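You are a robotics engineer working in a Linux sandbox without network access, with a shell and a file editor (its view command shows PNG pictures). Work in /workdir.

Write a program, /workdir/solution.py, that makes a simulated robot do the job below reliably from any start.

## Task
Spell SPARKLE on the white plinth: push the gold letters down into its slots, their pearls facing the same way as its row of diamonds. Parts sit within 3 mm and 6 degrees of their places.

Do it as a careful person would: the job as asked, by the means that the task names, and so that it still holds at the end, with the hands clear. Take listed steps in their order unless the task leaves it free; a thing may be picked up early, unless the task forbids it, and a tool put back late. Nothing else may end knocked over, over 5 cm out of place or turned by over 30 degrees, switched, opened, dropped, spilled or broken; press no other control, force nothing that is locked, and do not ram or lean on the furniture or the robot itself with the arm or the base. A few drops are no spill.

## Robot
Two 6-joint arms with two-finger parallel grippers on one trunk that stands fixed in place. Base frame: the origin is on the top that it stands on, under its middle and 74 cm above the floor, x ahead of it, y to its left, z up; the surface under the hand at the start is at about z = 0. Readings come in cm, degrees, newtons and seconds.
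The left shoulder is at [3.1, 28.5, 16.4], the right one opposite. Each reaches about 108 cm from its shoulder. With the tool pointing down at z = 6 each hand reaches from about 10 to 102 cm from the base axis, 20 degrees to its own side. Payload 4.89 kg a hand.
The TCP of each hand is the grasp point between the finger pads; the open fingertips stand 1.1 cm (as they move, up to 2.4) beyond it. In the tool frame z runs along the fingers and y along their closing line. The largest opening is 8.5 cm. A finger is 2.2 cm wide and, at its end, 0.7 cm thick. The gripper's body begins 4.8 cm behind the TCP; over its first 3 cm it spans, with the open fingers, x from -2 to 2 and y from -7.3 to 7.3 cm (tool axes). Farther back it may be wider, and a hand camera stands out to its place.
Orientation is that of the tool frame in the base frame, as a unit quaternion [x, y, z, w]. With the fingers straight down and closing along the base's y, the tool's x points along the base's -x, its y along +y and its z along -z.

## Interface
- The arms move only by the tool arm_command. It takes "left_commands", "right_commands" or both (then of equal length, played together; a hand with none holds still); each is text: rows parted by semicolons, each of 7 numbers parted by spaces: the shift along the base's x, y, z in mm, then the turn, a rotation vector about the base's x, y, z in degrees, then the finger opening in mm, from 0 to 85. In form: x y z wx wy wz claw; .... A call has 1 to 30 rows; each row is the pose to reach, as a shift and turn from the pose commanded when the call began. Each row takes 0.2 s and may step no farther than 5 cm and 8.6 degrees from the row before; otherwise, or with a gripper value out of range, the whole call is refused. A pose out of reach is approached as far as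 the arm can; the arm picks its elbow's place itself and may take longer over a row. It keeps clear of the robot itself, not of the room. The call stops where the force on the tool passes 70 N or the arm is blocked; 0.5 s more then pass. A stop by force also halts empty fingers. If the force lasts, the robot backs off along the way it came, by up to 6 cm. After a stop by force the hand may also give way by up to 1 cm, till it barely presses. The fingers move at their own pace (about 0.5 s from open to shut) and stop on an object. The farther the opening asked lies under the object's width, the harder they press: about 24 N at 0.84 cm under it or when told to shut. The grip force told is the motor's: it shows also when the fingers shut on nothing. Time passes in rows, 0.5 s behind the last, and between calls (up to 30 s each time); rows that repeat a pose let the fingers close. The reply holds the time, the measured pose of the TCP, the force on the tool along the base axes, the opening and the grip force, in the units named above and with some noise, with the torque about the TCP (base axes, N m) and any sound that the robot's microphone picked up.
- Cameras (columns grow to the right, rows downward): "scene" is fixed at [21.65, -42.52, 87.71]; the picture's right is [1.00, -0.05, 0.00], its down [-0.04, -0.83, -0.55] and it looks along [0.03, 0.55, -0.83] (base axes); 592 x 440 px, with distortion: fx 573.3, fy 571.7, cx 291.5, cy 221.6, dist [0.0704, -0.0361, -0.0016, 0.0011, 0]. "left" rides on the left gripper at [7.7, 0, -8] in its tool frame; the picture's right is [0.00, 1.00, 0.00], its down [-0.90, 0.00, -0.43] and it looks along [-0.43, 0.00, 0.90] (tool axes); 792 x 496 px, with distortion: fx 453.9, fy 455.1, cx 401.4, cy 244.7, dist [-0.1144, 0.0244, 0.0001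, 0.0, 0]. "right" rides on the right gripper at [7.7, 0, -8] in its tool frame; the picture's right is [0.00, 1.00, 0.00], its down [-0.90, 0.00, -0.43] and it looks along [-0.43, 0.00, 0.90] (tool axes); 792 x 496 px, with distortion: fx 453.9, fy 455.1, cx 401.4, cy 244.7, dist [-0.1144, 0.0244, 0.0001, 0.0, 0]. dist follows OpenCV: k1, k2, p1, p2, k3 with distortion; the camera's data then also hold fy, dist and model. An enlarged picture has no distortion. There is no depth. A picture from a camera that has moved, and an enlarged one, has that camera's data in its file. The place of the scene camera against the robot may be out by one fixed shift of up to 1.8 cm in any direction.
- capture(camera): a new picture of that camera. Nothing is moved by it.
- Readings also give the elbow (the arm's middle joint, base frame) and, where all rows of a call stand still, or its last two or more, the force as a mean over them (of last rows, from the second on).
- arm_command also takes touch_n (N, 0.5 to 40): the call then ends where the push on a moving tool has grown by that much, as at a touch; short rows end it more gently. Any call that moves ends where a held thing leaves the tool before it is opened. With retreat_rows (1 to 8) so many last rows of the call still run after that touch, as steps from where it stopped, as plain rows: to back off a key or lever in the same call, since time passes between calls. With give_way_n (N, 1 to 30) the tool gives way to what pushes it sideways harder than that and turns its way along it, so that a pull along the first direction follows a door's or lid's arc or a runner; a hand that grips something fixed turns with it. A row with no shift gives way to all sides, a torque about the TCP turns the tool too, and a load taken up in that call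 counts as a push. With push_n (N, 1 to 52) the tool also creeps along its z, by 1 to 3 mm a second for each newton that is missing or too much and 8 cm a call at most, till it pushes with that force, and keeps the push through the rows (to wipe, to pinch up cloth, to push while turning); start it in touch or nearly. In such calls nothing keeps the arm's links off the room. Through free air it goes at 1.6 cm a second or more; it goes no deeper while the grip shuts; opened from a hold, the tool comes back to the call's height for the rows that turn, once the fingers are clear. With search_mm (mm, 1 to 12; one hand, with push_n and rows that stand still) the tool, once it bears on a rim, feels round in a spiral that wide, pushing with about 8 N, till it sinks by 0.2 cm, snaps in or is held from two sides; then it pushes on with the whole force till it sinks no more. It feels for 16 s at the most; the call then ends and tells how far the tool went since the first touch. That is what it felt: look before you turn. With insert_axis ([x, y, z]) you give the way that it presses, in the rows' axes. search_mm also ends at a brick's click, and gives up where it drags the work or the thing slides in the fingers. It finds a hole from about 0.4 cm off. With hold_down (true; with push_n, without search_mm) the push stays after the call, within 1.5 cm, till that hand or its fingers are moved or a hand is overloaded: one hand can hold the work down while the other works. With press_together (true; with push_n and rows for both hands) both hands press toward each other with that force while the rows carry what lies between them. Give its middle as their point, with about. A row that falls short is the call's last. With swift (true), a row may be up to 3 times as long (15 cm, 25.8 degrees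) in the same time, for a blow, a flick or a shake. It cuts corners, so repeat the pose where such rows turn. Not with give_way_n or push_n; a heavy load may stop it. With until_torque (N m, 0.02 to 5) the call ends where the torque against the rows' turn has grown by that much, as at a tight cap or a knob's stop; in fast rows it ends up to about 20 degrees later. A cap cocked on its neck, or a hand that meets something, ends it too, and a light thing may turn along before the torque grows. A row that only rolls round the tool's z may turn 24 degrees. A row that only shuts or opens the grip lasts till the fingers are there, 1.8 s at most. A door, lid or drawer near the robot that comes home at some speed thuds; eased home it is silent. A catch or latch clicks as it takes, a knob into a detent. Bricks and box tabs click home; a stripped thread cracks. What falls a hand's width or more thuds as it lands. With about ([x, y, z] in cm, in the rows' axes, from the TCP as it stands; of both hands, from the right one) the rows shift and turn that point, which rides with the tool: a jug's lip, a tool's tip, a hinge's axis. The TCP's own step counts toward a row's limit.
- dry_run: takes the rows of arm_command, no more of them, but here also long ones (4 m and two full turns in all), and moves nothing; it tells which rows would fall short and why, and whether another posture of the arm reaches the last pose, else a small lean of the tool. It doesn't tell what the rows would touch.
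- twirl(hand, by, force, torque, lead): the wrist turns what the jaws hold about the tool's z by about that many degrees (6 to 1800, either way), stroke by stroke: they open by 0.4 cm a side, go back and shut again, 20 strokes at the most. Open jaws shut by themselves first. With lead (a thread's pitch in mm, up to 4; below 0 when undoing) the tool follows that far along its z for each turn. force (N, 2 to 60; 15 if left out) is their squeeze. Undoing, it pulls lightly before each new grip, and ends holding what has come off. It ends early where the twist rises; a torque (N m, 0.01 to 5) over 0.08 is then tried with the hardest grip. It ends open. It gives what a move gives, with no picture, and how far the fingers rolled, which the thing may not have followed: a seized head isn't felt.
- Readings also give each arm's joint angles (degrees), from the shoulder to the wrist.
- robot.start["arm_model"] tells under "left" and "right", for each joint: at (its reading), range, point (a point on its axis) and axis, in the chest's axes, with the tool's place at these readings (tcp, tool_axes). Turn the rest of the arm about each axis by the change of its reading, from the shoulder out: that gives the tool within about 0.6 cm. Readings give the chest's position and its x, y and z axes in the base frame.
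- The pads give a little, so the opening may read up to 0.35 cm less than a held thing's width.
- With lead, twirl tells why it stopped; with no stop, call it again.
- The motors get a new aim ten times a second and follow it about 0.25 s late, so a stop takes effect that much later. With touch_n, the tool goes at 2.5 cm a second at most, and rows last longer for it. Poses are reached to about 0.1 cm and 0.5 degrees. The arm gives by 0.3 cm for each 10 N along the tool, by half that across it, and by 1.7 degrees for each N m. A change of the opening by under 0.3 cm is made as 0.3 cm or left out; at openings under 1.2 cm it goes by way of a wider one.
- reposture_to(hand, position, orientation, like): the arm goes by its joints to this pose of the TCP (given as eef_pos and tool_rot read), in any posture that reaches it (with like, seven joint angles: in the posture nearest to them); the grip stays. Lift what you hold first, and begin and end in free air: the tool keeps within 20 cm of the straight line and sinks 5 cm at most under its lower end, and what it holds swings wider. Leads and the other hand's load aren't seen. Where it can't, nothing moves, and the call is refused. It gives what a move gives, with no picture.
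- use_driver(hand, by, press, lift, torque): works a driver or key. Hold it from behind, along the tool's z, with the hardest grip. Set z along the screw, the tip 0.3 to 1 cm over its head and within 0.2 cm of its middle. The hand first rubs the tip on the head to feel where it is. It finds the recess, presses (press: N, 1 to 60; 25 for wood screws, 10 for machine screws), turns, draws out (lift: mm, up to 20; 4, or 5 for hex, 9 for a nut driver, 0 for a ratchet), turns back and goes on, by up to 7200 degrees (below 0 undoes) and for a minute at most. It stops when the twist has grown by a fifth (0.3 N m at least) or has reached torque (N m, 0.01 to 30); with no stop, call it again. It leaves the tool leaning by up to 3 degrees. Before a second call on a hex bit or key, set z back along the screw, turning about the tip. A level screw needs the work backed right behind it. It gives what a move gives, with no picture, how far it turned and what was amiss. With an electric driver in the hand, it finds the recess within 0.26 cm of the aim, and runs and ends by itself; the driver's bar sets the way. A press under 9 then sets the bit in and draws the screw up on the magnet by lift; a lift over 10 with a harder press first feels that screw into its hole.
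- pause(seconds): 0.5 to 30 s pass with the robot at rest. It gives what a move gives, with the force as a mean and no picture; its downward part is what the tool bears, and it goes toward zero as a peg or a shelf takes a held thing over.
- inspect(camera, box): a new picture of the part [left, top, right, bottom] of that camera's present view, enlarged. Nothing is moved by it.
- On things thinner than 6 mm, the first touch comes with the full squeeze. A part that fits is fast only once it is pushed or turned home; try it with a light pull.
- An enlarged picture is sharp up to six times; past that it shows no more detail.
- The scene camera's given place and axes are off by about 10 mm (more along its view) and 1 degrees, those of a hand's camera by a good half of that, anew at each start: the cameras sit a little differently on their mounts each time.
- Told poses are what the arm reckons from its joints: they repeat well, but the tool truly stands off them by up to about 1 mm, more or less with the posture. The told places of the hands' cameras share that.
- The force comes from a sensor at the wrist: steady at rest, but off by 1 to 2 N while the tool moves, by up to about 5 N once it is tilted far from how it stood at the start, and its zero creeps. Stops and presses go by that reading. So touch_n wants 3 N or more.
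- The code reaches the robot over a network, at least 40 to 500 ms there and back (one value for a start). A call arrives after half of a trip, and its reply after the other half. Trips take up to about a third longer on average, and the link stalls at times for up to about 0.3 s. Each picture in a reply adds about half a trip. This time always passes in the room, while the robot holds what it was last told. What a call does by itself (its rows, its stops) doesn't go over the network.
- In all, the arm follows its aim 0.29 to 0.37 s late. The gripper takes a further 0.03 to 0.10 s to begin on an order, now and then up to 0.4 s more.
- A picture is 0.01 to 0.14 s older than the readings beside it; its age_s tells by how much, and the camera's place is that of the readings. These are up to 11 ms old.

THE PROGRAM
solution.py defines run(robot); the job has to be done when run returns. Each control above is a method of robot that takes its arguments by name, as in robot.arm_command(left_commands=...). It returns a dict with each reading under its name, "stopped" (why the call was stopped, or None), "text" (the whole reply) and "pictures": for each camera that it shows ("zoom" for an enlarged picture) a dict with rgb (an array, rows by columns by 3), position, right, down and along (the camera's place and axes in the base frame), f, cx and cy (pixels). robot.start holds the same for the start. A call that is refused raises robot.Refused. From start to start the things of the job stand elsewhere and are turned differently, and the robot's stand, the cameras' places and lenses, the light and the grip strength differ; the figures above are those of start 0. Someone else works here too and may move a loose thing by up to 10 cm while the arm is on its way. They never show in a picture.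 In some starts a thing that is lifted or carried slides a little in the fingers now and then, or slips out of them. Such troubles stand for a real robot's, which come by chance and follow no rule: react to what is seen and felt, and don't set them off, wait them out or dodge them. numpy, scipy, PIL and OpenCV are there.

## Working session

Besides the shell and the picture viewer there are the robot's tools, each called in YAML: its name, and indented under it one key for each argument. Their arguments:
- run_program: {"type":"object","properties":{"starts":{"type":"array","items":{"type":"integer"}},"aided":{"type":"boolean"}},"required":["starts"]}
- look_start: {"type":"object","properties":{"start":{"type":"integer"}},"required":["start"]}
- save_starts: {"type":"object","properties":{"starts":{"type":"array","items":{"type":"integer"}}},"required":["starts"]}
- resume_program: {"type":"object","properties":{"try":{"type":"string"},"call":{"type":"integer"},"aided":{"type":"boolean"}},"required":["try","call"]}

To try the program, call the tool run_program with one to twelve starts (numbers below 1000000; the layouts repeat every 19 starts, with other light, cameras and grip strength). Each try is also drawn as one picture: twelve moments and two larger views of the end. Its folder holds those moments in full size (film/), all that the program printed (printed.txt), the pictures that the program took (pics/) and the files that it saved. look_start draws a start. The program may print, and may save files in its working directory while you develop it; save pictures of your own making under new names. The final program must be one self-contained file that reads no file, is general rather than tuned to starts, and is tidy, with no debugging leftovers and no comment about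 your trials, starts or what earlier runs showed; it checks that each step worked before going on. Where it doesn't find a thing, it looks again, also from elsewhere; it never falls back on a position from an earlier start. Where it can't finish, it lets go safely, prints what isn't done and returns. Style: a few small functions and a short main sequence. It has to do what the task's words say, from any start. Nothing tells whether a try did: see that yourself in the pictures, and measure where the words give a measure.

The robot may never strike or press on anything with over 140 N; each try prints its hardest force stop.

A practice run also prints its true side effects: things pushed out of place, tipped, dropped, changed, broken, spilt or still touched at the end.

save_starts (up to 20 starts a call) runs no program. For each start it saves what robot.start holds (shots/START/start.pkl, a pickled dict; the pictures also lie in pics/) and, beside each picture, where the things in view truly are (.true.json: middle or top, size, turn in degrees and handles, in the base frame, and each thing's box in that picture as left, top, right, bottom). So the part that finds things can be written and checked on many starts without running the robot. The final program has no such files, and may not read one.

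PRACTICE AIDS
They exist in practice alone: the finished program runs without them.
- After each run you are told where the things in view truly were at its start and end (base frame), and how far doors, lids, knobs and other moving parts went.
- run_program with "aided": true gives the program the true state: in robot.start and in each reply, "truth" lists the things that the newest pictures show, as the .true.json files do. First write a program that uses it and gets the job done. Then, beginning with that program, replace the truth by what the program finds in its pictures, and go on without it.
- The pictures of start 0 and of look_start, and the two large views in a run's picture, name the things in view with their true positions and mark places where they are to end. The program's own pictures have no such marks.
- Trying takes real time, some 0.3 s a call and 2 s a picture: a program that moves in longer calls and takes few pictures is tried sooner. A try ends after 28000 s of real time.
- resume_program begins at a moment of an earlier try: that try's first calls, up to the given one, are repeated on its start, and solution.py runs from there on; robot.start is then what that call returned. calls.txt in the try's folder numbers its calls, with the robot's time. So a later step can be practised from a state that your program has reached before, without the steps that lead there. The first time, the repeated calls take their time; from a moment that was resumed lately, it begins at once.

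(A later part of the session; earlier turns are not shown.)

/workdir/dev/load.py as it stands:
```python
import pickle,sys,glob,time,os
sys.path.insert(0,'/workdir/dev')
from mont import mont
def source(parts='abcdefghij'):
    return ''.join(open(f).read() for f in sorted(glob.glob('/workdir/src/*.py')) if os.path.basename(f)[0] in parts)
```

```bash
cd /workdir; cat dev/common.py; cat dev/x_debug.py; ls runs/016_start34; cat runs/016_start34/printed.txt | head -80
```

```text
from load import *
exec(source('abcdefghijk'))
def loadrun(d):
    L=pickle.load(open(d+'/log.pkl','rb')); out=[]; M=pickle.load(open(d+'/mount.pkl','rb'))
    for tag,v,tr in L:
        v=View(**v,distance=0); v.distance={'survey':48,'cal':30,'side':24,'sidez':24}.get(tag[0],22); v.camera=v.told@M[v.hand]
        if tag[0] in('near','zoom'): v.distance=length(v.eye-tr[tag[1]]['centre'])
        out.append((tag,v,tr))
    return out
def truth_blocks(tr):
    return {n:pose(np.array(t['centre'])+t['size'][2]/2*Z,turn(t['yaw']*Z)) for n,t in tr.items() if len(n)>1}
def overlay(view,letter,frame,r=5.5,out=300):
    c=view.pixels(box_of(letter,frame)[0][:3,3]); s=out/(2*r*view.scale(frame[:3,3]))
    M=np.array([[s,0,out/2-s*c[0]],[0,s,out/2-s*c[1]]]); im=cv2.warpAffine(view.rgb[:,:,::-1],M,(out,out),flags=cv2.INTER_CUBIC)
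    p,g,m,t=find_edges(view,letter,frame,.1)
    for (u,v),tt,mm in zip(view.pixels(p)@M[:,:2].T+M[:,2],t,m): cv2.circle(im,(int(u),int(v)),1,(0,255,0) if tt>.5 and abs(mm)<1.5 else (255,0,255),-1)
    return im
def mkview(d):
    d=dict(d); rgb=cv2.imdecode(d.pop('png'),1); return View(rgb=rgb,**d)
def loadlog(r):
    r=glob.glob('/workdir/runs/'+r)[0]
    return pickle.load(open(r+'/log.pkl','rb'))
def mkcell(st):
    c=Cell(None,st['now'])
    for k,v in st.items():
        if k!='now': setattr(c,k,v.copy() if isinstance(v,dict) else v)
    return c
def mosaic(views,z=0,x=(-20,85),y=(-70,110),g=.2):
    G=np.stack(np.meshgrid(np.arange(x[1],x[0],-g),np.arange(y[1],y[0],-g),[z],indexing='ij'),-1)[:,:,0]
    S=[]
    for v in views:
        p=v.pixels(G); im=sample(v.smooth,p); im[sample(v.free,p)<.99]=np.nan; S.append(im)
    import warnings; warnings.simplefilter('ignore')
    im=np.nan_to_num(np.nanmedian(S,0)).astype(np.uint8)[:,:,::-1].copy()
    for yy in range(-60,111,10):
        u=int((y[1]-yy)/g); cv2.line(im,(u,0),(u,8),(0,255,255),1); cv2.putText(im,str(yy),(u-10,20),0,.35,(0,255,255))
    for xx in range(-10,81,10):
        u=int((x[1]-xx)/g); cv2.line(im,(0,u),(8,u),(0,255,255),1); cv2.putText(im,str(xx),(10,u+4),0,.35,(0,255,255))
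    return im
import json
def layout(s):
    T={}
    for f in glob.glob(f'/workdir/shots/{s}/pics/*.true.json')+glob.glob(f'/workdir/shots/{s+19}/pics/*.true.json'):
        for t in json.load(open(f))['things']:
            T[t['name'][5].upper() if t['name'].startswith('gold') else 'plinth' if 'plinth' in t['name'] else 'stand %d'%(t['centre'][1]>15)]=t
    th=truth_blocks(T)
    for n,t in T.items():
        if len(n)>1: continue
        R=turn(t['yaw']*Z); c=np.array(t['centre'])
        if t['tilt']<5: pass
        elif c[2]<.65: R=R@turn(-92*X); c[2]=.62
        elif c[2]<.75: R=R@turn(90*X)
        else: continue
        th[n]=pose(c,R)@pose(-2.4*Z)
    return th
def why(cell,letter):
  frame=cell.things[letter]; grips,widths,c=grips_of(letter)
  for hand in HANDS:
    tools=frame@grips; wide,shut=hands_at(np.eye(4),widths+PLAY),hands_at(np.eye(4),widths)
    ok=(tools[:,2,2]<-.3)&(room_gap(moved_balls(tools,shut),0)>.12); n0=ok.sum()
    ok&=things_gap(cell.things,moved_balls(tools,wide))>.1; n1=ok.sum()
    j=joints_for(hand,tools); ok&=np.isfinite(j[:,0]); print(letter,hand,'table',n0,'things',n1,'ik',ok.sum())
    R=[]
    for k in np.flatnonzero(ok):
        foot,upper,fore,end=arm_balls(hand,j[k]); g=moved_balls(tools[k],wide[k]); front,links=np.vstack([end,g]),np.vstack([upper,fore,end])
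        o=arm_balls(OTHER[hand],HOME[hand])[0]
        gaps=[room_gap(links,8)-.5,ball_gap(np.vstack([links,g]),POST)-1,ball_gap(np.vstack([links,g]),o[:4])-1,ball_gap(g,foot)-2,ball_gap(end,foot)-2,ball_gap(front,upper)-2,ball_gap(g[-5:],fore[3:])-1]
        R.append((min(gaps),np.round(gaps,1),j[k].round(),tools[k,:3,2].round(2),widths[k].round(1),c[k].round(2),np.isfinite(joints_for(hand,np.array([backed(tools[k]),raised(backed(tools[k]),wide[k]),lifted(frame,tools[k],shut[k])]))[:,0])))
    for r in sorted(R,key=lambda r:-r[0])[:6]: print('   ',*r[1:])
def edges_pic(view,name,frame,reach=.3,boxes=(),zoom=1):
    im=cv2.resize(view.rgb[:,:,::-1],None,fx=zoom,fy=zoom,interpolation=cv2.INTER_CUBIC).copy()
    p,g,m,t=find_edges(view,name,frame,reach,boxes)
    for (u,v),tt,mm in zip((view.pixels(p)+.5)*zoom,t,m): cv2.circle(im,(int(u),int(v)),2,(0,255,0) if tt>.5 and abs(mm)<1.5 else (255,0,255),-1)
    return im
def grid(ims,cols,path='/workdir/v/m.png'):
    h=max(i.shape[0] for i in ims); w=max(i.shape[1] for i in ims)
    ims=[np.pad(i,((0,h-i.shape[0]),(0,w-i.shape[1]),(0,0))) for i in ims]; ims+=[ims[0]*0]*(-len(ims)%cols)
    cv2.imwrite(path,np.vstack([np.hstack(ims[k:k+cols]) for k in range(0,len(ims),cols)]))
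def views_of(L,calls): return [(mkview(e[3]),mkcell(e[4]),e[5]) for e in L if e[0]=='view' and e[1] in calls]
def crop_pic(view,name,frame,boxes=(),r=6,out=380):
    c=view.pixels(box_of(name,frame)[0][:3,3]); s=min(out/(2*r*view.scale(box_of(name,frame)[0][:3,3])),5)
    M=np.array([[s,0,out/2-s*c[0]],[0,s,out/2-s*c[1]]]); im=cv2.warpAffine(view.rgb[:,:,::-1],M,(out,out),flags=cv2.INTER_CUBIC)
    p,g,m,t=find_edges(view,name,frame,.1,boxes)
    for (u,v),tt,mm,gg in zip(view.pixels(p)@M[:,:2].T+M[:,2],t,m,g): cv2.circle(im,(int(u),int(v)),1,(0,255,0) if tt>.5 and abs(mm)<.7+.05*length(gg) else (255,0,255) if tt<=.5 else (0,0,255),-1)
    return im
def gaps_of(hand,joints,gripper,floor=CLUTTER,others=None):
    foot,upper,fore,end=arm_balls(hand,joints); g=moved_balls(skeleton(hand,joints)[-1],gripper); front,links=np.concatenate([end,g],-2),np.concatenate([upper,fore,end],-2)
    o=arm_balls(OTHER[hand],HOME[hand])[0]; al=np.concatenate([links,g],-2)
    d=dict(room=room_gap(g,floor),links=room_gap(links,8)-.5,post=ball_gap(al,POST)-1,ofoot=ball_gap(al,o[:4])-1,own=ball_gap(front,np.concatenate([foot,upper],-2))-2,fore=ball_gap(g[...,-5:,:],fore[...,3:,:])-1)
    if others is not None: d['others']=ball_gap(al,others)-1
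    return {k:np.round(v,1).tolist() for k,v in d.items()}
def states(L,name): return [(e[1],mkcell(e[3]),e[4]) for e in L if e[0]=='state' and e[2]==name]
def held_pose(c,h): return c.load(h)
def fake():
    def play(cell,hand,poses,**k):
        p=poses[-1]; j=joints_for(hand,p); cell.now=dict(cell.now)
        cell.now[hand+'_eef_pos']=p[:3,3]; cell.now[hand+'_tool_rot']=Rotation.from_matrix(p[:3,:3]).as_quat(); cell.now[hand+'_joint angles']=np.insert(j,2,0); cell.now['stopped']=None
        return True
    globals()['play']=play; globals()['take_view']=lambda cell,hand,target:(hand,(cell.tool(hand)@CAMERA)[:3,3]-target)


# ================================================================ DEBUG
import pickle,time,traceback
LOG=[];TRUTH={};CALLS=[0];DEPTH=[0];STACK=[]
def _short(t): return t['name'][5].upper() if t['name'].startswith('gold') else ('plinth' if 'plinth' in t['name'] else 'stand %d'%(t['centre'][1]>15))
class Spy:
    def __init__(s,r): s.r=r; s.start=r.start; s.t=0
    def __getattr__(s,n):
        def f(**k):
            CALLS[0]+=1
            try: out=getattr(s.r,n)(**k)
            except s.r.Refused as e: say('REFUSED',e,k); raise
            s.t=out.get('t',s.t)
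            if n=='arm_command':
                s.last=out
                if out['stopped']: say('STOP',out['stopped'],[np.round(out[h+'_contact_force'],1).tolist() for h in HANDS])
            for t in out.get('truth',[]): TRUTH[_short(t)]=t
            return out
        return f if n!='Refused' else s.r.Refused
OUT=open('trace.txt','w')
_print=print
def print(*a,**k):
    _print(*a,file=OUT,flush=True)
    if str(a[0]).startswith(('Not','SPARKLE','Trace','Could')): _print(*a)
def say(*a): print('%4d %6.1f'%(CALLS[0],ROBOT.t),' '*DEPTH[0],*a,flush=True)
def show(v):
    if isinstance(v,np.ndarray) and v.shape==(4,4): return 'P(%s r%s)'%(np.round(v[:3,3],2).tolist(),np.round(Rotation.from_matrix(v[:3,:3]).as_rotvec(degrees=True),1).tolist())
    if isinstance(v,np.ndarray): return str(np.round(v,2).tolist()) if v.size<8 else 'arr'
    if isinstance(v,(float,np.floating)): return '%.2f'%v
    if isinstance(v,(tuple,list)): return '('+' '.join(show(x) for x in v)+')' if len(v)<8 and not any(isinstance(x,View) for x in v) else '[%d]'%len(v)
    if isinstance(v,(Cell,View,dict)) or callable(v): return '.'
    return str(v)
def state(c): return dict(now={k:v for k,v in c.now.items() if k not in('pictures','truth')},claw=dict(c.claw),things=dict(c.things),held=dict(c.held),mount=dict(c.mount),front_known=c.front_known,unsure=c.unsure,setbacks=c.setbacks)
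def trace(name,enter=True,after=None):
    f=globals()[name]
    def g(*a,**k):
        if enter: say('>',name,*[show(x) for x in a if not isinstance(x,Cell)])
        if enter and a and isinstance(a[0],Cell): LOG.append(('state',CALLS[0],name,state(a[0]),[x for x in a[1:] if isinstance(x,(str,float,np.ndarray))]))
        DEPTH[0]+=1; STACK.append(name); t0=time.process_time()
        try: out=f(*a,**k)
        finally: DEPTH[0]-=1; STACK.pop()
        if after: after(a,out,time.process_time()-t0)
        return out
    globals()[name]=g
def res(name): return lambda a,out,dt: say('=',name,show(out),'cpu %.1f'%dt)
def versus(name,frame):
    c=box_of(name,frame)[0]; out='%s at %s yaw %.1f tilt %.0f'%(name,np.round(c[:3,3],2).tolist(),heading(frame),np.degrees(np.arccos(np.clip(frame[2,2],-1,1))))
    t=TRUTH.get(name)
    return out+(' | true %s %s %s'%(t['centre'],t['yaw'],t['tilt']) if t else '')
def _view(a,v,dt):
    d={k:getattr(v,k) for k in ('hand','lens','bend','told','camera','robot','distance')}; d['png']=cv2.imencode('.png',v.rgb)[1]
    LOG.append(('view',CALLS[0],tuple(STACK),d,state(a[0]),dict(TRUTH)))
def _things(a,o,dt):
    for n,f in a[0].things.items(): say('  ',versus(n,f))
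def _held(a,o,dt): say('  held',versus(a[0].held[a[1]][0],a[0].load(a[1])),'grip',show(a[0].held[a[1]][1]),'open',a[0].opening(a[1]))
def _fit(a,o,dt):
    if STACK[-1:] and STACK[-1] in('pick','measure_hold','sight_slot','check_word','find_stands','fit_plinth'): say('  fit',a[1],'share %.2f moved %.2f %.1f'%(o[1],*mismatch(o[0],a[2])))
def _play(a,o,dt):
    if not o and not a[0].now['stopped']: say('SHORT',show(a[2][-1]),a[0].now['text'])
def _run(robot,_run=run):
    global ROBOT
    ROBOT=Spy(robot)
    for n in ('shove','pick','hand_over','insert','put_down','fetch','calibrate','find_front','relocate_plinth','check_word','leave','sight_slot','find_stands'): trace(n)
    trace('survey',after=_things); trace('examine',after=res('examine')); trace('take_view',False,_view); trace('measure_hold',after=_held)
    trace('fit',False,_fit); trace('play',False,_play); trace('fit_plinth',False)
    trace('close_on',False,lambda a,o,dt:say('  closed',a[0].opening(a[1]),'want',show(a[3])))
    trace('solve_mount',False,lambda a,o,dt:say('  mount',show(o)))
    trace('plan_pick',False,lambda a,o,dt:say('  plan',a[1],show(o),'cpu %.1f'%dt))
    for n in ('recognise','diamond_evidence','plan_handover')+EXTRA: trace(n,False,res(n))
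    try: _run(ROBOT)
    except Exception: print(traceback.format_exc())
    say('END cpu %.0f'%time.process_time())
    pickle.dump(LOG,open('log.pkl','wb'))
EXTRA=()
run=_run
calls.txt
film
film.png
log.pkl
pics
printed.txt
solution.py
trace.txt
Not done: ['S', 'P', 'A']
```

```bash
cd /workdir; cat dev/t_dry.py; cat dev/t_k.py; head -c 9000 runs/016_start34/trace.txt
```

```text
exec(open('/workdir/dev/common.py').read())
import time
def first_things(s):
    for r in sorted(glob.glob('/workdir/runs/*_start*'))[::-1]:
        if int(r.split('start')[1])%19==s%19:
            try: L=pickle.load(open(r+'/log.pkl','rb')); c=states(L,'fetch')[0][1]
            except Exception: continue
            if all(l in c.things for l in WORD): return c.things
    return layout(s%19)
EV=[]
def play(cell,hand,poses,**k):
    p=poses[-1].copy()
    if k.get('touch_n')==8: p[2,3]+=.6
    J=joints_for(hand,np.array(poses)); j=joints_for(hand,p); cell.now=dict(cell.now)
    if np.isnan(j).any(): EV.append('NAN'); j=cell.joints(hand)
    if drum_gap(hand,np.nanmin(J[:,0],initial=999),[cell.things[l] for l in seated(cell)])<-.05: EV.append('BARRED %s %.0f'%(hand,np.nanmin(J[:,0])))
    cell.now[hand+'_eef_pos']=p[:3,3]; cell.now[hand+'_tool_rot']=Rotation.from_matrix(p[:3,:3]).as_quat(); cell.now[hand+'_joint angles']=np.insert(j,2,0); cell.now['stopped']=None
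    cell.now[hand+'_opening']=cell.claw[hand] or cell.now[hand+'_opening']
    return True
class V:
    def __init__(s,hand): s.hand=hand
def take_view(cell,hand,target): return V(hand)
def fit(views,name,frame,*a,**k): return Fit(frame,1,100)
def measure_hold(*a): pass
def sight_slot(cell,hand,w):
    if not w and EV[-1:]!=['nowatch']: EV.append('nowatch')
def fit_plinth(cell,view,start,*a): return start
def close_on(cell,hand,letter,width): cell.claw[hand]=0; cell.now[hand+'_opening']=width
def side_views(cell,target,distance):
    plinth=cell.things['plinth']; v=[look(cell,HANDS,target+2*Z,distance,towards(side*plinth[:3,1]+Z)) for side in(-1,1)]
    EV.append('check%d'%sum(x is not None for x in v)); return filter(None,v)
def survey(cell):
    EV.append('survey'); cell.unsure=False
    for l in WORD:
        if l not in cell.things and not cell.held: cell.things[l]=pose((45,10,.68),turn(90*X)); EV.append('respawn '+l)
def wrap(n,f2):
    f=globals()[n]
    def g(*a):
        EV.append(f2(*a))
        if len(EV)>50: raise KeyboardInterrupt
        return f(*a)
    globals()[n]=g
wrap('pick',lambda c,l,h,g,w:'| %s:%s'%(l,h[0])); wrap('hand_over',lambda c,h:'pass'); wrap('insert',lambda c,h:'ins-'+h[0]); wrap('put_down',lambda c,h:'DOWN'); wrap('shove',lambda c,l:'SHOVE')
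_p=print
def print(*a):
    EV.append('['+' '.join(map(str,a[1:] or a)).replace('the ','')[:40]+']'); c=CUR[0]
    if 'Setback' in a[0]:
        os.makedirs('/tmp/dry',exist_ok=True)
        pickle.dump(dict(now={k:v for k,v in c.now.items() if k!='pictures'},claw=dict(c.claw),things=dict(c.things),held=dict(c.held),setbacks=c.setbacks),open('/tmp/dry/%d_%d.pkl'%(CUR[1],c.setbacks),'wb'))
import os
CUR=[None,0]
class R:
    Refused=ValueError
_Cell=Cell
def go(s):
    global Cell
    Cell=_Cell; EV.clear(); st=pickle.load(open('/workdir/shots/%s/start.pkl'%(s%38),'rb')); cell=_Cell(None,st); cell.things=dict(first_things(s)); cell.dice=np.random.default_rng(s)
    Cell=lambda *a:cell; r=R(); r.start=st; t=time.process_time(); CUR[:]=cell,s
    try: run(r)
    except KeyboardInterrupt: pass
    return '%d %s cpu %.0f'%(s,' '.join(EV),time.process_time()-t)
if __name__=='__main__':
    for s in sys.argv[1:]: _p(go(int(s)),flush=True)
exec(open('/workdir/dev/common.py').read())
def ld(n): return mkcell(pickle.load(open('/tmp/dry/%s.pkl'%n,'rb')))
def dump(c):
    for n,f in c.things.items(): print(n,box_of(n,f)[0][:3,3].round(1),f[:3,1].round(2),f[:3,2].round(2))
    print(least_pan(c,'left'),least_pan(c,'right'),[c.joints(h).round() for h in HANDS],{h:(l,g[:3,3].round(1),g[:3,2].round(2),g[:3,1].round(2)) for h,(l,g) in c.held.items()})
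if __name__=='__main__':
    c=ld('0_1'); dump(c); why(c,'A')
    c=ld('17_0'); dump(c)
   1    2.5  > survey
  15   36.2   SHORT P([-3.18, 24.5, 62.83] r[109.6, 142.8, -0.0]) t: 36.2
left_eef_pos: [37.69, 21.51, 58.8]
left_tool_rot: [0.392, 0.92, 0.0, -0.001]
left_contact_force: [0.2, 0.0, 0.4]
left_torque: [0.01, 0.05, -0.01]
left_opening: 8.53
left_grasp_force: 0.2
left_joint angles: [12.1, -7.2, 0.0, 58.6, 51.3, 90.0, -34.1]
left_elbow: [0.71, 42.4, 58.61]
left hand out of reach, approached as far as the arm can: row 5 (row 5: the arm would meet the other arm; short by 1.4 cm and 1.0 degrees)
right_eef_pos: [25.26, 20.25, 37.01]
right_tool_rot: [0.245, 0.961, 0.091, -0.088]
right_contact_force: [0.4, -0.1, 0.3]
right_torque: [0.03, 0.05, 0.01]
right_opening: 8.53
right_grasp_force: 0.1
right_joint angles: [56.0, 14.4, 0.0, 73.1, 94.1, 77.0, 85.4]
right_elbow: [11.3, -32.9, 57.59]
left joints allow a turn about the tool's z of: [140.0, -210.0]
chest position: [0.01, -0.0, 16.4]
chest axes: [[1.0, 0.0, 0.0], [0.0, 1.0, 0.0], [0.0, 0.0, 1.0]]
  26   68.0   > calibrate left
  28   73.7       fit plinth share 0.80 moved 1.09 1.3
  28   73.7       fit plinth share 0.96 moved 1.03 1.3
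  30   79.3       fit plinth share 0.92 moved 1.30 0.2
  32   84.4       fit plinth share 0.93 moved 1.30 0.3
  34   88.8       fit plinth share 0.96 moved 0.96 0.6
  34   88.8      mount (P([0.03, 0.06, -0.97] r[-0.3, -0.1, -0.7]) P([20.44, 27.9, 2.8] r[0.0, -0.0, 171.1]) 0.47)
  34   88.8   > calibrate right
  38  104.5       fit plinth share 0.96 moved 0.55 1.1
  40  108.3       fit plinth share 0.93 moved 0.48 0.0
  42  112.8       fit plinth share 0.94 moved 0.49 1.2
  44  118.8       fit plinth share 0.96 moved 0.50 0.1
  44  118.8      mount (P([0.15, -0.17, 0.48] r[-0.2, 0.0, 0.1]) P([20.4, 27.94, 2.8] r[0.0, 0.0, 171.1]) 0.35)
  44  118.8   > find_stands [10]
  44  118.8      fit stand 1 share 0.92 moved 0.02 0.0
  44  118.8      fit stand 2 share 0.90 moved 0.14 0.0
  44  118.8      fit stand 3 share 0.12 moved 0.06 0.3
  44  118.8   > find_front
  46  125.8       fit plinth share 0.94 moved 0.07 0.0
  46  125.8    = diamond_evidence -3.06 cpu 0.0
  49  134.8       fit plinth share 0.95 moved 0.09 0.1
  49  134.8    = diamond_evidence 2.82 cpu 0.0
  49  134.8   > examine [36.04, 64.33, 1.92] ()
  56  158.4    = recognise (K P([34.77, 63.5, 0.64] r[36.7, 105.0, 104.5]) True) cpu 2.4
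  56  158.4   = examine True cpu 3.4
  56  158.4   > examine [18.55, 38.62, 1.82] [3]
  64  188.3    = recognise (A P([19.11, 40.09, 0.68] r[88.0, -21.5, -21.5]) True) cpu 2.5
  64  188.3   = examine True cpu 3.6
  64  188.3   > examine [31.56, -2.98, 4.86] [6]
  70  206.8    = recognise (R P([31.5, -3.02, 2.09] r[0.1, -0.6, -89.8]) False) cpu 2.6
  72  213.8    = recognise (R P([31.49, -3.03, 2.05] r[-0.0, -0.1, -90.1]) False) cpu 2.7
  77  233.8    = recognise (R P([31.49, -3.02, 2.03] r[0.0, -0.0, -90.1]) True) cpu 2.3
  77  233.8   = examine True cpu 8.8
  77  233.8   > examine [23.23, 4.79, 1.77] [11]
  77  233.8    = recognise (P P([21.79, 1.8, 0.67] r[15.3, 119.3, 119.2]) True) cpu 3.1
  77  233.8   = examine True cpu 3.1
  77  233.8   > examine [22.54, 47.27, 3.61] [11]
  77  233.8    = recognise (T P([22.5, 47.16, 2.11] r[0.2, 0.6, -90.5]) True) cpu 2.0
  77  233.8   = examine True cpu 2.0
  77  233.8   > examine [31.82, -10.12, 5.24] [11]
  77  233.8    = recognise (S P([31.48, -10.27, 2.03] r[-0.1, -0.1, -89.9]) True) cpu 2.5
  77  233.8   = examine True cpu 2.5
  77  233.8   > examine [40.52, 47.95, 3.29] [11]
  86  281.3    = recognise (E P([38.48, 47.71, 2.32] r[-0.8, 93.6, 0.2]) True) cpu 1.9
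  86  281.3   = examine True cpu 3.5
  86  281.3   > examine [22.63, -4.39, 3.5] [13]
  86  281.3    = recognise (L P([22.52, -4.59, 2.09] r[0.8, -0.2, -90.9]) True) cpu 2.3
  86  281.3   = examine True cpu 2.3
  86  281.3     plinth at [20.39, 27.91, 1.4] yaw -9.0 tilt 0 | true [20.4, 27.9, 1.4] -9.0 0
  86  281.3     stand 1 at [26.98, 51.6, 1.0] yaw 90.0 tilt 0 | true [27.0, 51.5, 1.0] -90.0 0
  86  281.3     stand 2 at [26.99, -7.46, 1.0] yaw 90.0 tilt 0
  86  281.3     K at [36.28, 65.37, 0.64] yaw 141.1 tilt 90 | true [36.3, 65.3, 0.7] 141.0 90
  86  281.3     A at [18.01, 37.96, 0.69] yaw -27.4 tilt 90 | true [18.1, 37.9, 0.7] -27.0 90
  86  281.3     R at [31.49, -3.02, 4.43] yaw -90.1 tilt 0 | true [31.5, -3.1, 4.4] -90.0 0
  86  281.3     P at [22.4, 4.12, 0.67] yaw 165.2 tilt 90 | true [22.4, 4.0, 0.7] 165.0 90
  86  281.3     T at [22.51, 47.14, 4.51] yaw -90.5 tilt 1 | true [22.5, 47.1, 4.4] -90.0 0
  86  281.3     S at [31.48, -10.27, 4.43] yaw -89.9 tilt 0 | true [31.5, -10.3, 4.4] -90.0 0
  86  281.3     E at [40.87, 47.74, 2.17] yaw -173.8 tilt 94 | true [40.9, 47.8, 2.1] -179.0 94
  86  281.3     L at [22.49, -4.6, 4.49] yaw -90.9 tilt 1 | true [22.5, -4.7, 4.4] -90.0 0
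  86  281.3  > fetch
  86  281.3     plan R (0.42 right P([-0.7, -0.1, 5.01] r[180.0, 0.0, 0.0]) 1.20) cpu 2.1
  86  281.3   > pick R right P([-0.7, -0.1, 5.01] r[180.0, 0.0, 0.0]) 1.20
  89  294.1      fit R share 0.92 moved 0.01 0.6
  92  301.9      closed 1.2 want 1.20
  94  306.0  > insert right
  99  325.2   > sight_slot right (left)
 101  325.2       fit plinth share 0.95 moved 0.21 0.0
 101  325.2      fit plinth share 0.89 moved 0.23 0.1
 101  325.2    > measure_hold right [2]
 101  325.2       fit R share 0.93 moved 0.19 0.6
 101  325.2      held R at [20.37, 27.81, 13.84] yaw -8.8 tilt 1 | true [20.5, 27.9, 13.8] -9.0 0 grip P([-0.7, 0.04, 5.0] r[-179.6, 0.1, -0.9]) open 1.2
 103  332.2   > sight_slot right (left)
 105  332.2       fit plinth share 0.93 moved 0.01 0.0
 105  332.2      fit plinth share 0.81 moved 0.20 0.1
 105  332.2    > measure_hold right [2]
 105  332.2       fit R share 0.95 moved 0.04 0.4
 105  332.2      held R at [20.29, 27.73, 7.38] yaw -9.5 tilt 0 | true [20.4, 27.9, 7.3] -9.0 1 grip P([-0.71, 0.04, 4.95] r[-179.6, -0.3, -1.4]) open 1.2
 107  339.2    STOP stopped in row 16 (right hand): the force on the tool changed by as much as was asked; the commanded pose now lies on the row's line, as far along as the tool got [[0.1, -0.1, 3.6], [-0.1, 0.7, 1.4]]
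 107  339.2   > sight_slot right (left)
 109  339.2       fit plinth share 0.91 moved 0.02 0.0
 109  339.2      fit plinth share 0.76 moved 0.25 0.1
 109  339.2    > measure_hold right [2]
 109  339.2       fit R share 0.92 moved 0.05 0.3
 109  339.2      held R at [20.24, 27.76, 5.26] yaw -9.1 tilt 0 | true [20.4, 27.9, 5.2] -9.0 0 grip P([-0.72, 0.0, 4.96] r[-179.6, -0.2, -0.9]) open 1.2
 111  345.0  > fetch
 111  345.0     plan K (1.42 left P([0.0, 1.71, 0.34] r[69.3, 69.3, -69.3]) 4.40) cpu 0.8
 111  345.0   > pick K left P([0.0, 1.71, 0.34] r[69.3, 69.3, -69.3]) 4.40
 116  364.8      fit K share 0.94 moved 0.08 0.1
 119  372.8      closed 4.4 want 4.40
 122  377.1    > measure_hold left [1]
 122  377.1       fit K share 0.92 moved 0.17 0.5
 122  377.1      held K at [36.28, 65.2, 11.11] yaw 141.0 tilt 91 | true [36.3, 65.3, 11.0] 141.0 90 grip P([0.02, 1.57, 0.36] r[69.4, 68.7, -69.2]) open 4.4
 122  377.1  > hand_over left
 122  377.1   = plan_handover (P([-0.0, -0.1, 3.61] r[0.0, 180.0, 0.0]) 1.20 P([42.06, 29.71, 17.15] r[41.4, 21.9, 6.3])) cpu 0.9
 126  388.6   > measure_hold left [2]
 126  388.6      fit K share 0.95 moved 0.09 0.2
 126  388.6     held K at [43.07, 28.27, 18.78] yaw 14.3 tilt 47 | true [43.1, 28.1, 18.8] 14.0 46 grip P([-0.06, 1.56, 0.35] r[69.4, 68.8, -69.4]) open 4.4
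 129  397.1     closed 1.2 want 1.20
 131  401.5  > insert right
 133  410.5   > sight_slot right ()
 134  410.5       fit plinth share 0.95 moved 0.22 0.1
 134  410.5    > measure_hold right [1]
 134  410.5       fit K share 0.86 moved 0.22 0.7
 134  410.5      held K at [25.13, 27.12, 14.0] yaw -8.9 tilt 1 | true [25.2, 27.0, 13.9] -9.0 1 grip P([0.13, -0.19, 3.46] r[-0.2, -179.3, -0.3]) open 1.2
 136  416.7   > sight_slot right ()
 137  416.7       fit plinth share 0.84 moved 0.03 0.0
 137  416.7    > measure_hold right [1]
 137  416.7       fit K share 0.82 moved 0.21 2.0
 137  416.7      held K at [25.19, 27.23, 7.43] yaw -9.4 tilt 2 | true [25.4, 27.1, 7.3] -9.0 1 grip P([0.22, -0.22, 3.49] r[0.2, 178.7, 0.1]) open 1.2
 139  421.3    STOP stopped in row 8 (right hand): the force on the tool changed by as much as was asked; the commanded pose now lies on the row's line, as far along as the tool got [[0.4, -0.7, 0.5], [0.2, 1.2, 1.2]]
 139  421.3   > sight_slot right ()
 140  421.3       fit plinth share 0.85 moved 0.02 0.0
 140  421.3    > measure_hold right [1]
 140  421.3       fit K share 0.76 moved 0.20 2.0
 140  421.3      held K at [25.38, 27.2, 6.52] yaw -8.8 tilt 2 | true [25.5, 27.1, 6.4] -9.0 1 grip P([0.17, -0.2, 3.39] r[-0.5, -179.3, -0.4]) open 1.2
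 141  423.5   > sight_slot right ()
 142  423.5       fit plinth share 0.84 moved 0.01 0.0
 142  423.5    > measure_hold right [1]
 142  423.5       fit K share 0.81 moved 0.11 1.1
 142  423.5      held K at [25.32, 27.21, 7.3] yaw -8.9 tilt 1 | true [25.5, 27.1, 7.2] -9.0 1 grip P([0.2, -0.2, 3.45] r[0.3, 179.6, 0.2]) open 1.2
```

```bash
cd /workdir; grep -v -E "fit |^[a-z]|measure_hold|sight_slot" runs/016_start34/trace.txt | sed -n '75,260p' | cut -c1-190
```

```text
 147  435.1     plan L (0.52 right P([-1.4, -0.1, 4.31] r[180.0, 0.0, 0.0]) 1.20) cpu 1.4
 147  435.1   > pick L right P([-1.4, -0.1, 4.31] r[180.0, 0.0, 0.0]) 1.20
 153  450.2      closed 1.2 want 1.20
 155  454.1  > insert right
 160  464.4      held L at [30.57, 26.47, 13.73] yaw -9.2 tilt 1 | true [30.4, 26.4, 13.7] -9.0 1 grip P([-1.71, -0.24, 4.27] r[179.9, 0.1, 1.6]) open 1.2
 164  471.5      held L at [30.42, 26.36, 7.38] yaw -8.8 tilt 1 | true [30.3, 26.3, 7.4] -9.0 2 grip P([-1.65, -0.19, 4.26] r[179.9, -0.1, 0.2]) open 1.2
 166  478.6    STOP stopped in row 16 (right hand): the force on the tool changed by as much as was asked; the commanded pose now lies on the row's line, as far along as the tool got [[2.3, 
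 168  478.6      held L at [30.46, 26.44, 5.25] yaw -9.1 tilt 0 | true [30.3, 26.4, 5.2] -9.0 1 grip P([-1.66, -0.22, 4.23] r[-179.9, 0.4, -0.1]) open 1.2
 170  484.5  > fetch
 170  484.5     plan E (1.90 left P([-1.01, -0.1, 0.5] r[0.0, 90.0, 0.0]) 1.35) cpu 1.9
 170  484.5   > pick E left P([-1.01, -0.1, 0.5] r[0.0, 90.0, 0.0]) 1.35
 177  506.0      closed 1.4 want 1.35
 179  510.3  > hand_over left
 179  510.3   = plan_handover (P([-0.7, -0.1, 5.01] r[0.0, 180.0, 0.0]) 1.20 P([44.51, 14.23, 18.73] r[21.1, 44.8, -76.9])) cpu 0.6
 183  520.2     held E at [45.22, 12.58, 20.41] yaw -86.9 tilt 45 | true [45.2, 12.5, 20.4] -87.0 46 grip P([-1.14, -0.05, 0.51] r[1.7, 91.1, 1.8]) open 1.4
 186  528.9     closed 1.2 want 1.20
 188  533.2  > insert right
 194  546.9      held E at [35.41, 25.89, 13.89] yaw -9.3 tilt 1 | true [35.4, 25.7, 13.9] -9.0 1 grip P([-0.71, -0.28, 4.93] r[-0.2, 179.2, 0.4]) open 1.2
 198  554.0      held E at [35.32, 25.82, 7.44] yaw -8.1 tilt 1 | true [35.3, 25.6, 7.4] -8.0 0 grip P([-0.72, -0.27, 4.95] r[0.2, 179.3, 0.3]) open 1.2
 200  561.1    STOP stopped in row 17 (right hand): the force on the tool changed by as much as was asked; the commanded pose now lies on the row's line, as far along as the tool got [[2.5, 
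 202  561.1      held E at [35.24, 25.71, 5.18] yaw -9.1 tilt 1 | true [35.3, 25.5, 5.2] -9.0 0 grip P([-0.68, -0.29, 4.98] r[-0.2, 179.9, 0.3]) open 1.2
 204  567.2  > fetch
 204  567.2     plan A (inf None None None) cpu 0.5
 204  567.2   > shove A
Setback: no letter lay within the fingers' reach
 211  604.5  > survey
 232  658.4   > relocate_plinth
 235  669.7   > find_stands [10]
 235  669.7   > examine [17.23, 38.41, 1.73] ()
 242  694.5    = recognise (A P([17.86, 39.88, 0.65] r[87.8, -22.6, -21.5]) True) cpu 2.4
 242  694.5   = examine True cpu 3.4
 242  694.5     plinth at [20.43, 27.93, 1.4] yaw -8.9 tilt 0 | true [20.4, 27.9, 1.4] -9.0 0
 242  694.5     P at [22.4, 4.12, 0.67] yaw 165.2 tilt 90 | true [22.4, 4.0, 0.7] 165.0 90
 242  694.5     T at [22.51, 47.14, 4.51] yaw -90.5 tilt 1 | true [22.5, 47.1, 4.4] -90.0 0
 242  694.5     S at [31.48, -10.27, 4.43] yaw -89.9 tilt 0 | true [31.6, -10.3, 4.4] -90.0 0
 242  694.5     R at [20.43, 27.93, 5.2] yaw -8.9 tilt 0 | true [20.4, 27.9, 5.2] -9.0 0
 242  694.5     K at [25.36, 27.15, 5.2] yaw -8.9 tilt 0 | true [25.4, 27.1, 5.2] -9.0 0
 242  694.5     L at [30.3, 26.37, 5.2] yaw -8.9 tilt 0 | true [30.3, 26.3, 5.2] -9.0 0
 242  694.5     E at [35.24, 25.59, 5.2] yaw -8.9 tilt 0 | true [35.3, 25.5, 5.2] -9.0 0
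 242  694.5     stand 1 at [26.95, -7.64, 1.0] yaw -0.6 tilt 0 | true [27.0, 51.5, 1.0] -90.0 0
 242  694.5     stand 2 at [27.24, 51.49, 1.0] yaw 0.1 tilt 0
 242  694.5     A at [16.73, 37.77, 0.65] yaw -28.1 tilt 90 | true [16.8, 37.7, 0.7] -28.0 90
 242  694.5  > fetch
 242  694.5     plan A (inf None None None) cpu 0.1
 242  694.5   > shove A
 246  727.6     STOP stopped in row 11 (right hand): the force on the tool changed by as much as was asked; the commanded pose now lies on the row's line, as far along as the tool got [[-0.2
Setback: the right hand met something
 248  732.0  > survey
 270  789.3   > relocate_plinth
 272  794.5   > find_stands [10]
 272  794.5   > examine [14.66, 37.98, 1.94] ()
 280  821.0    = recognise (A P([15.48, 39.87, 0.67] r[87.7, -23.5, -23.2]) True) cpu 2.8
 280  821.0   = examine True cpu 4.4
 280  821.0     plinth at [20.32, 27.84, 1.4] yaw -8.9 tilt 0 | true [20.4, 27.9, 1.4] -9.0 0
 280  821.0     P at [22.4, 4.12, 0.67] yaw 165.2 tilt 90 | true [22.4, 4.0, 0.7] 165.0 90
 280  821.0     T at [22.51, 47.14, 4.51] yaw -90.5 tilt 1 | true [22.5, 47.1, 4.4] -90.0 0
 280  821.0     S at [31.48, -10.27, 4.43] yaw -89.9 tilt 0 | true [31.6, -10.3, 4.4] -90.0 0
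 280  821.0     R at [20.32, 27.84, 5.2] yaw -8.9 tilt 0 | true [20.4, 27.9, 5.2] -9.0 0
 280  821.0     K at [25.27, 27.07, 5.2] yaw -8.9 tilt 0 | true [25.4, 27.1, 5.2] -9.0 0
 280  821.0     L at [30.21, 26.3, 5.2] yaw -8.9 tilt 0 | true [30.3, 26.3, 5.2] -9.0 0
 280  821.0     E at [35.15, 25.53, 5.2] yaw -8.9 tilt 0 | true [35.3, 25.5, 5.2] -9.0 0
 280  821.0     stand 1 at [27.1, -7.63, 1.0] yaw -1.0 tilt 0 | true [27.0, 51.5, 1.0] -90.0 0
 280  821.0     stand 2 at [26.89, 51.86, 1.0] yaw -0.0 tilt 0
 280  821.0     A at [14.29, 37.78, 0.68] yaw -29.8 tilt 90 | true [14.3, 37.8, 0.7] -30.0 90
 280  821.0  > fetch
 280  821.0     plan A (inf None None None) cpu 0.1
 280  821.0   > shove A
 283  857.5     STOP stopped in row 9 (right hand): the force on the tool changed by as much as was asked; the commanded pose now lies on the row's line, as far along as the tool got [[-0.3,
Setback: the right hand met something
 285  861.9  > survey
 307  914.5   > relocate_plinth
 313  930.5   > find_stands [10]
 313  930.5   > examine [14.82, 37.93, 2.11] ()
 320  958.4    = recognise (A P([15.4, 39.21, 0.66] r[84.6, -34.5, -35.0]) True) cpu 2.8
 320  958.4   = examine True cpu 3.8
 320  958.4     plinth at [20.31, 27.84, 1.4] yaw -8.9 tilt 0 | true [20.4, 27.9, 1.4] -9.0 0
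 320  958.4     P at [22.4, 4.12, 0.67] yaw 165.2 tilt 90 | true [22.4, 4.0, 0.7] 165.0 90
 320  958.4     T at [22.51, 47.14, 4.51] yaw -90.5 tilt 1 | true [22.5, 47.1, 4.4] -90.0 0
 320  958.4     S at [31.48, -10.27, 4.43] yaw -89.9 tilt 0 | true [31.6, -10.3, 4.4] -90.0 0
 320  958.4     R at [20.31, 27.84, 5.2] yaw -8.9 tilt 0 | true [20.4, 27.9, 5.2] -9.0 0
 320  958.4     K at [25.25, 27.06, 5.2] yaw -8.9 tilt 0 | true [25.4, 27.1, 5.2] -9.0 0
 320  958.4     L at [30.19, 26.29, 5.2] yaw -8.9 tilt 0 | true [30.3, 26.3, 5.2] -9.0 0
 320  958.4     E at [35.13, 25.51, 5.2] yaw -8.9 tilt 0 | true [35.3, 25.5, 5.2] -9.0 0
 320  958.4     stand 1 at [26.96, -7.5, 1.0] yaw 89.7 tilt 0 | true [27.0, 51.5, 1.0] -90.0 0
 320  958.4     stand 2 at [27.04, 51.57, 1.0] yaw 89.9 tilt 0
 320  958.4     A at [13.72, 37.49, 0.69] yaw -44.5 tilt 89 | true [13.8, 37.5, 0.7] -45.0 90
 320  958.4  > fetch
 320  958.4     plan A (inf None None None) cpu 0.1
 320  958.4   > shove A
Setback: no letter lay within the fingers' reach
 320  958.4  > survey
 346 1057.6   > relocate_plinth
 349 1067.1   > find_stands [10]
 349 1067.1     plinth at [20.41, 27.91, 1.4] yaw -8.9 tilt 0 | true [20.4, 27.9, 1.4] -9.0 0
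 349 1067.1     P at [22.4, 4.12, 0.67] yaw 165.2 tilt 90 | true [22.4, 4.0, 0.7] 165.0 90
 349 1067.1     T at [22.51, 47.14, 4.51] yaw -90.5 tilt 1 | true [22.5, 47.1, 4.4] -90.0 0
 349 1067.1     S at [31.48, -10.27, 4.43] yaw -89.9 tilt 0 | true [31.6, -10.3, 4.4] -90.0 0
 349 1067.1     R at [20.41, 27.91, 5.2] yaw -8.9 tilt 0 | true [20.4, 27.9, 5.2] -9.0 0
 349 1067.1     K at [25.35, 27.13, 5.2] yaw -8.9 tilt 0 | true [25.4, 27.1, 5.2] -9.0 0
 349 1067.1     L at [30.29, 26.35, 5.2] yaw -8.9 tilt 0 | true [30.3, 26.3, 5.2] -9.0 0
 349 1067.1     E at [35.23, 25.58, 5.2] yaw -8.9 tilt 0 | true [35.3, 25.5, 5.2] -9.0 0
 349 1067.1     A at [13.72, 37.49, 0.69] yaw -44.5 tilt 89 | true [13.8, 37.5, 0.7] -45.0 90
 349 1067.1     stand 1 at [26.96, 51.58, 1.0] yaw 1.4 tilt 0 | true [27.0, 51.5, 1.0] -90.0 0
 349 1067.1     stand 2 at [26.94, -7.54, 1.0] yaw -0.9 tilt 0
 349 1067.1  > fetch
 349 1067.1     plan A (inf None None None) cpu 0.1
 349 1067.1   > shove A
Setback: no letter lay within the fingers' reach
 349 1067.1  > survey
 370 1142.2   > relocate_plinth
 373 1153.0   > find_stands [10]
 373 1153.0   > examine [21.74, 27.19, 6.08] ()
 380 1172.1    = recognise (R P([23.64, 29.67, 1.06] r[-27.8, -99.5, 91.0]) False) cpu 2.3
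 382 1179.5    = recognise (P P([20.28, 26.47, 4.12] r[-50.9, 55.1, -87.0]) False) cpu 3.0
 387 1205.0    = recognise (R P([20.48, 27.75, 5.76] r[-88.7, 79.7, -80.7]) False) cpu 2.6
 389 1210.9    = recognise (R P([24.81, 27.49, 4.42] r[-13.8, -80.9, -3.9]) False) cpu 3.0
 393 1229.3   = examine False cpu 12.7
 393 1229.3   > examine [26.23, 25.82, 5.08] [7]
 393 1229.3    = recognise (R P([26.44, 27.35, 4.41] r[-13.9, -88.9, -1.7]) False) cpu 2.8
 395 1237.9    = recognise (R P([22.52, 27.56, 4.84] r[-72.6, 73.2, -99.1]) False) cpu 2.5
 397 1246.2    = recognise (R P([20.7, 27.46, 4.37] r[8.9, 82.2, 5.8]) False) cpu 3.0
 399 1252.7    = recognise (R P([20.54, 28.14, 5.5] r[-121.4, 41.3, -113.7]) False) cpu 2.5
 401 1260.0    = recognise (R P([20.76, 28.51, 5.08] r[115.9, -29.2, 127.6]) False) cpu 1.8
 403 1266.7    = recognise (K P([25.36, 27.08, 2.83] r[-8.8, 1.2, -8.2]) False) cpu 1.9
 405 1273.1    = recognise (A P([26.15, 27.44, 5.24] r[1.7, -106.0, 0.0]) False) cpu 2.1
 408 1283.8   = examine False cpu 17.3
 408 1283.8   > examine [18.21, 27.09, 3.64] [14]
 408 1283.8    = recognise (R P([23.15, 27.9, 3.24] r[-42.3, -26.9, 73.7]) False) cpu 2.1
 411 1295.3    = recognise (R P([23.44, 26.45, 4.27] r[-24.2, -67.3, 9.7]) False) cpu 1.8
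 413 1303.9    = recognise (R P([17.97, 26.37, 4.62] r[-35.3, 68.5, -21.3]) False) cpu 2.1
 415 1311.2    = recognise (R P([17.76, 27.91, 5.22] r[15.1, 94.3, -5.4]) False) cpu 1.9
 417 1316.4    = recognise (R P([21.67, 27.18, 4.98] r[-10.5, -75.0, -5.4]) False) cpu 2.0
 419 1325.3    = recognise (R P([18.1, 28.06, 3.38] r[-2.2, 32.9, -20.8]) False) cpu 2.2
 421 1330.0    = recognise (R P([21.63, 29.84, 3.31] r[54.3, -15.6, -25.7]) False) cpu 2.1
 424 1344.7   = examine False cpu 15.2
 424 1344.7   > examine [37.04, 24.96, 5.67] [21]
 424 1344.7    = recognise (A P([32.98, 25.96, 4.0] r[64.0, 96.0, 71.9]) False) cpu 2.1
 427 1357.3    = recognise (R P([31.79, 25.53, 1.14] r[-85.1, 49.1, -63.9]) False) cpu 2.1
 430 1370.0    = recognise (E P([33.63, 23.73, 2.54] r[-101.7, 11.4, -3.6]) False) cpu 1.8
 432 1375.8    = recognise (K P([36.3, 24.03, 2.9] r[51.3, -68.1, -87.2]) False) cpu 1.9
 434 1383.3    = recognise (R P([37.09, 23.38, 4.15] r[-26.9, -85.3, 18.1]) False) cpu 1.8
 436 1390.1    = recognise (T P([36.35, 24.22, 3.69] r[-64.3, -41.1, 66.8]) False) cpu 2.2
 439 1401.9    = recognise (S P([36.81, 24.4, 3.22] r[-54.7, -34.9, 70.8]) False) cpu 2.2
 441 1406.6   = examine False cpu 15.2
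 441 1406.6     plinth at [29.78, 26.46, 1.4] yaw -8.9 tilt 0 | true [20.4, 27.9, 1.4] -9.0 0
 441 1406.6     P at [22.4, 4.12, 0.67] yaw 165.2 tilt 90 | true [22.4, 4.0, 0.7] 165.0 90
 441 1406.6     T at [22.51, 47.14, 4.51] yaw -90.5 tilt 1 | true [22.5, 47.1, 4.4] -90.0 0
 441 1406.6     S at [31.48, -10.27, 4.43] yaw -89.9 tilt 0 | true [31.6, -10.3, 4.4] -90.0 0
 441 1406.6     R at [29.78, 26.46, 5.2] yaw -8.9 tilt 0 | true [20.4, 27.9, 5.2] -9.0 0
 441 1406.6     K at [34.72, 25.68, 5.2] yaw -8.9 tilt 0 | true [25.4, 27.1, 5.2] -9.0 0
 441 1406.6     A at [13.72, 37.49, 0.69] yaw -44.5 tilt 89 | true [13.8, 37.4, 0.7] -45.0 90
 441 1406.6     stand 1 at [27.04, -7.5, 1.0] yaw -1.5 tilt 0 | true [27.0, 51.5, 1.0] -90.0 0
 441 1406.6     stand 2 at [26.97, 51.7, 1.0] yaw 0.7 tilt 0
 441 1406.6  > fetch
 441 1406.6     plan A (inf None None None) cpu 0.1
 441 1406.6   > shove A
Setback: no letter lay within the fingers' reach
 441 1406.6  > survey
 463 1475.8   > relocate_plinth
 465 1480.8   > find_stands [10]
 465 1480.8   > examine [34.75, 25.66, 5.24] ()
 471 1496.8    = recognise (R P([30.58, 24.74, 6.72] r[0.6, 113.2, 11.8]) False) cpu 2.2
 474 1507.7    = recognise (R P([35.52, 25.44, 4.83] r[-10.1, -95.3, -5.8]) False) cpu 2.7
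 476 1514.5    = recognise (R P([30.29, 27.83, 3.4] r[-55.7, 73.3, -102.8]) False) cpu 3.0
 478 1522.5    = recognise (R P([31.59, 27.47, 3.17] r[-39.3, 80.4, -114.6]) False) cpu 3.0
 480 1529.6   = examine False cpu 11.4
 480 1529.6   > examine [29.2, 26.82, 5.91] [7]
 480 1529.6    = recognise (R P([28.73, 27.13, 4.22] r[-56.8, 90.3, -75.2]) False) cpu 2.7
 482 1537.4    = recognise (R P([34.56, 26.97, 3.91] r[42.9, -93.2, -54.7]) False) cpu 2.9
 484 1544.6    = recognise (K P([28.75, 26.7, 4.84] r[-108.7, 27.0, -124.8]) False) cpu 2.0
 486 1550.4    = recognise (K P([28.44, 26.78, 4.95] r[-115.2, 35.1, -121.2]) False) cpu 2.3
 490 1568.5    = recognise (R P([28.41, 26.94, 4.42] r[0.6, 91.9, -11.3]) False) cpu 1.9
 492 1575.2    = recognise (R P([33.3, 25.66, 3.86] r[-60.6, -67.6, 53.3]) False) cpu 2.7
 494 1583.5    = recognise (E P([28.35, 26.57, 4.93] r[123.5, -7.2, 118.5]) False) cpu 2.8
 496 1591.0   = examine False cpu 18.2
 496 1591.0   > examine [23.5, 29.6, 7.52] [14]
 496 1591.0    = recognise None cpu 2.0
 496 1591.0   = examine False cpu 2.1
 496 1591.0   > examine [30.53, 23.33, 3.5] [14]
 496 1591.0    = recognise (R P([28.46, 26.67, 4.22] r[10.4, 91.0, -5.6]) False) cpu 1.9
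 499 1605.0    = recognise (R P([34.16, 25.37, 4.87] r[-6.8, -99.2, -16.3]) False) cpu 2.9
 501 1615.0    = recognise (E P([34.39, 26.02, 4.58] r[-3.3, -89.2, -6.6]) False) cpu 2.0
 503 1622.9    = recognise (R P([33.88, 24.96, 3.89] r[-66.0, -62.7, 47.7]) False) cpu 3.0
 505 1631.4    = recognise (A P([33.96, 24.82, 4.56] r[-75.8, -60.1, 43.2]) False) cpu 2.4
 507 1638.3    = recognise (R P([33.78, 25.0, 4.35] r[-67.7, -55.6, 58.3]) False) cpu 2.3
 510 1649.8    = recognise (A P([33.98, 24.89, 4.48] r[-78.8, -55.8, 50.0]) False) cpu 2.4
```

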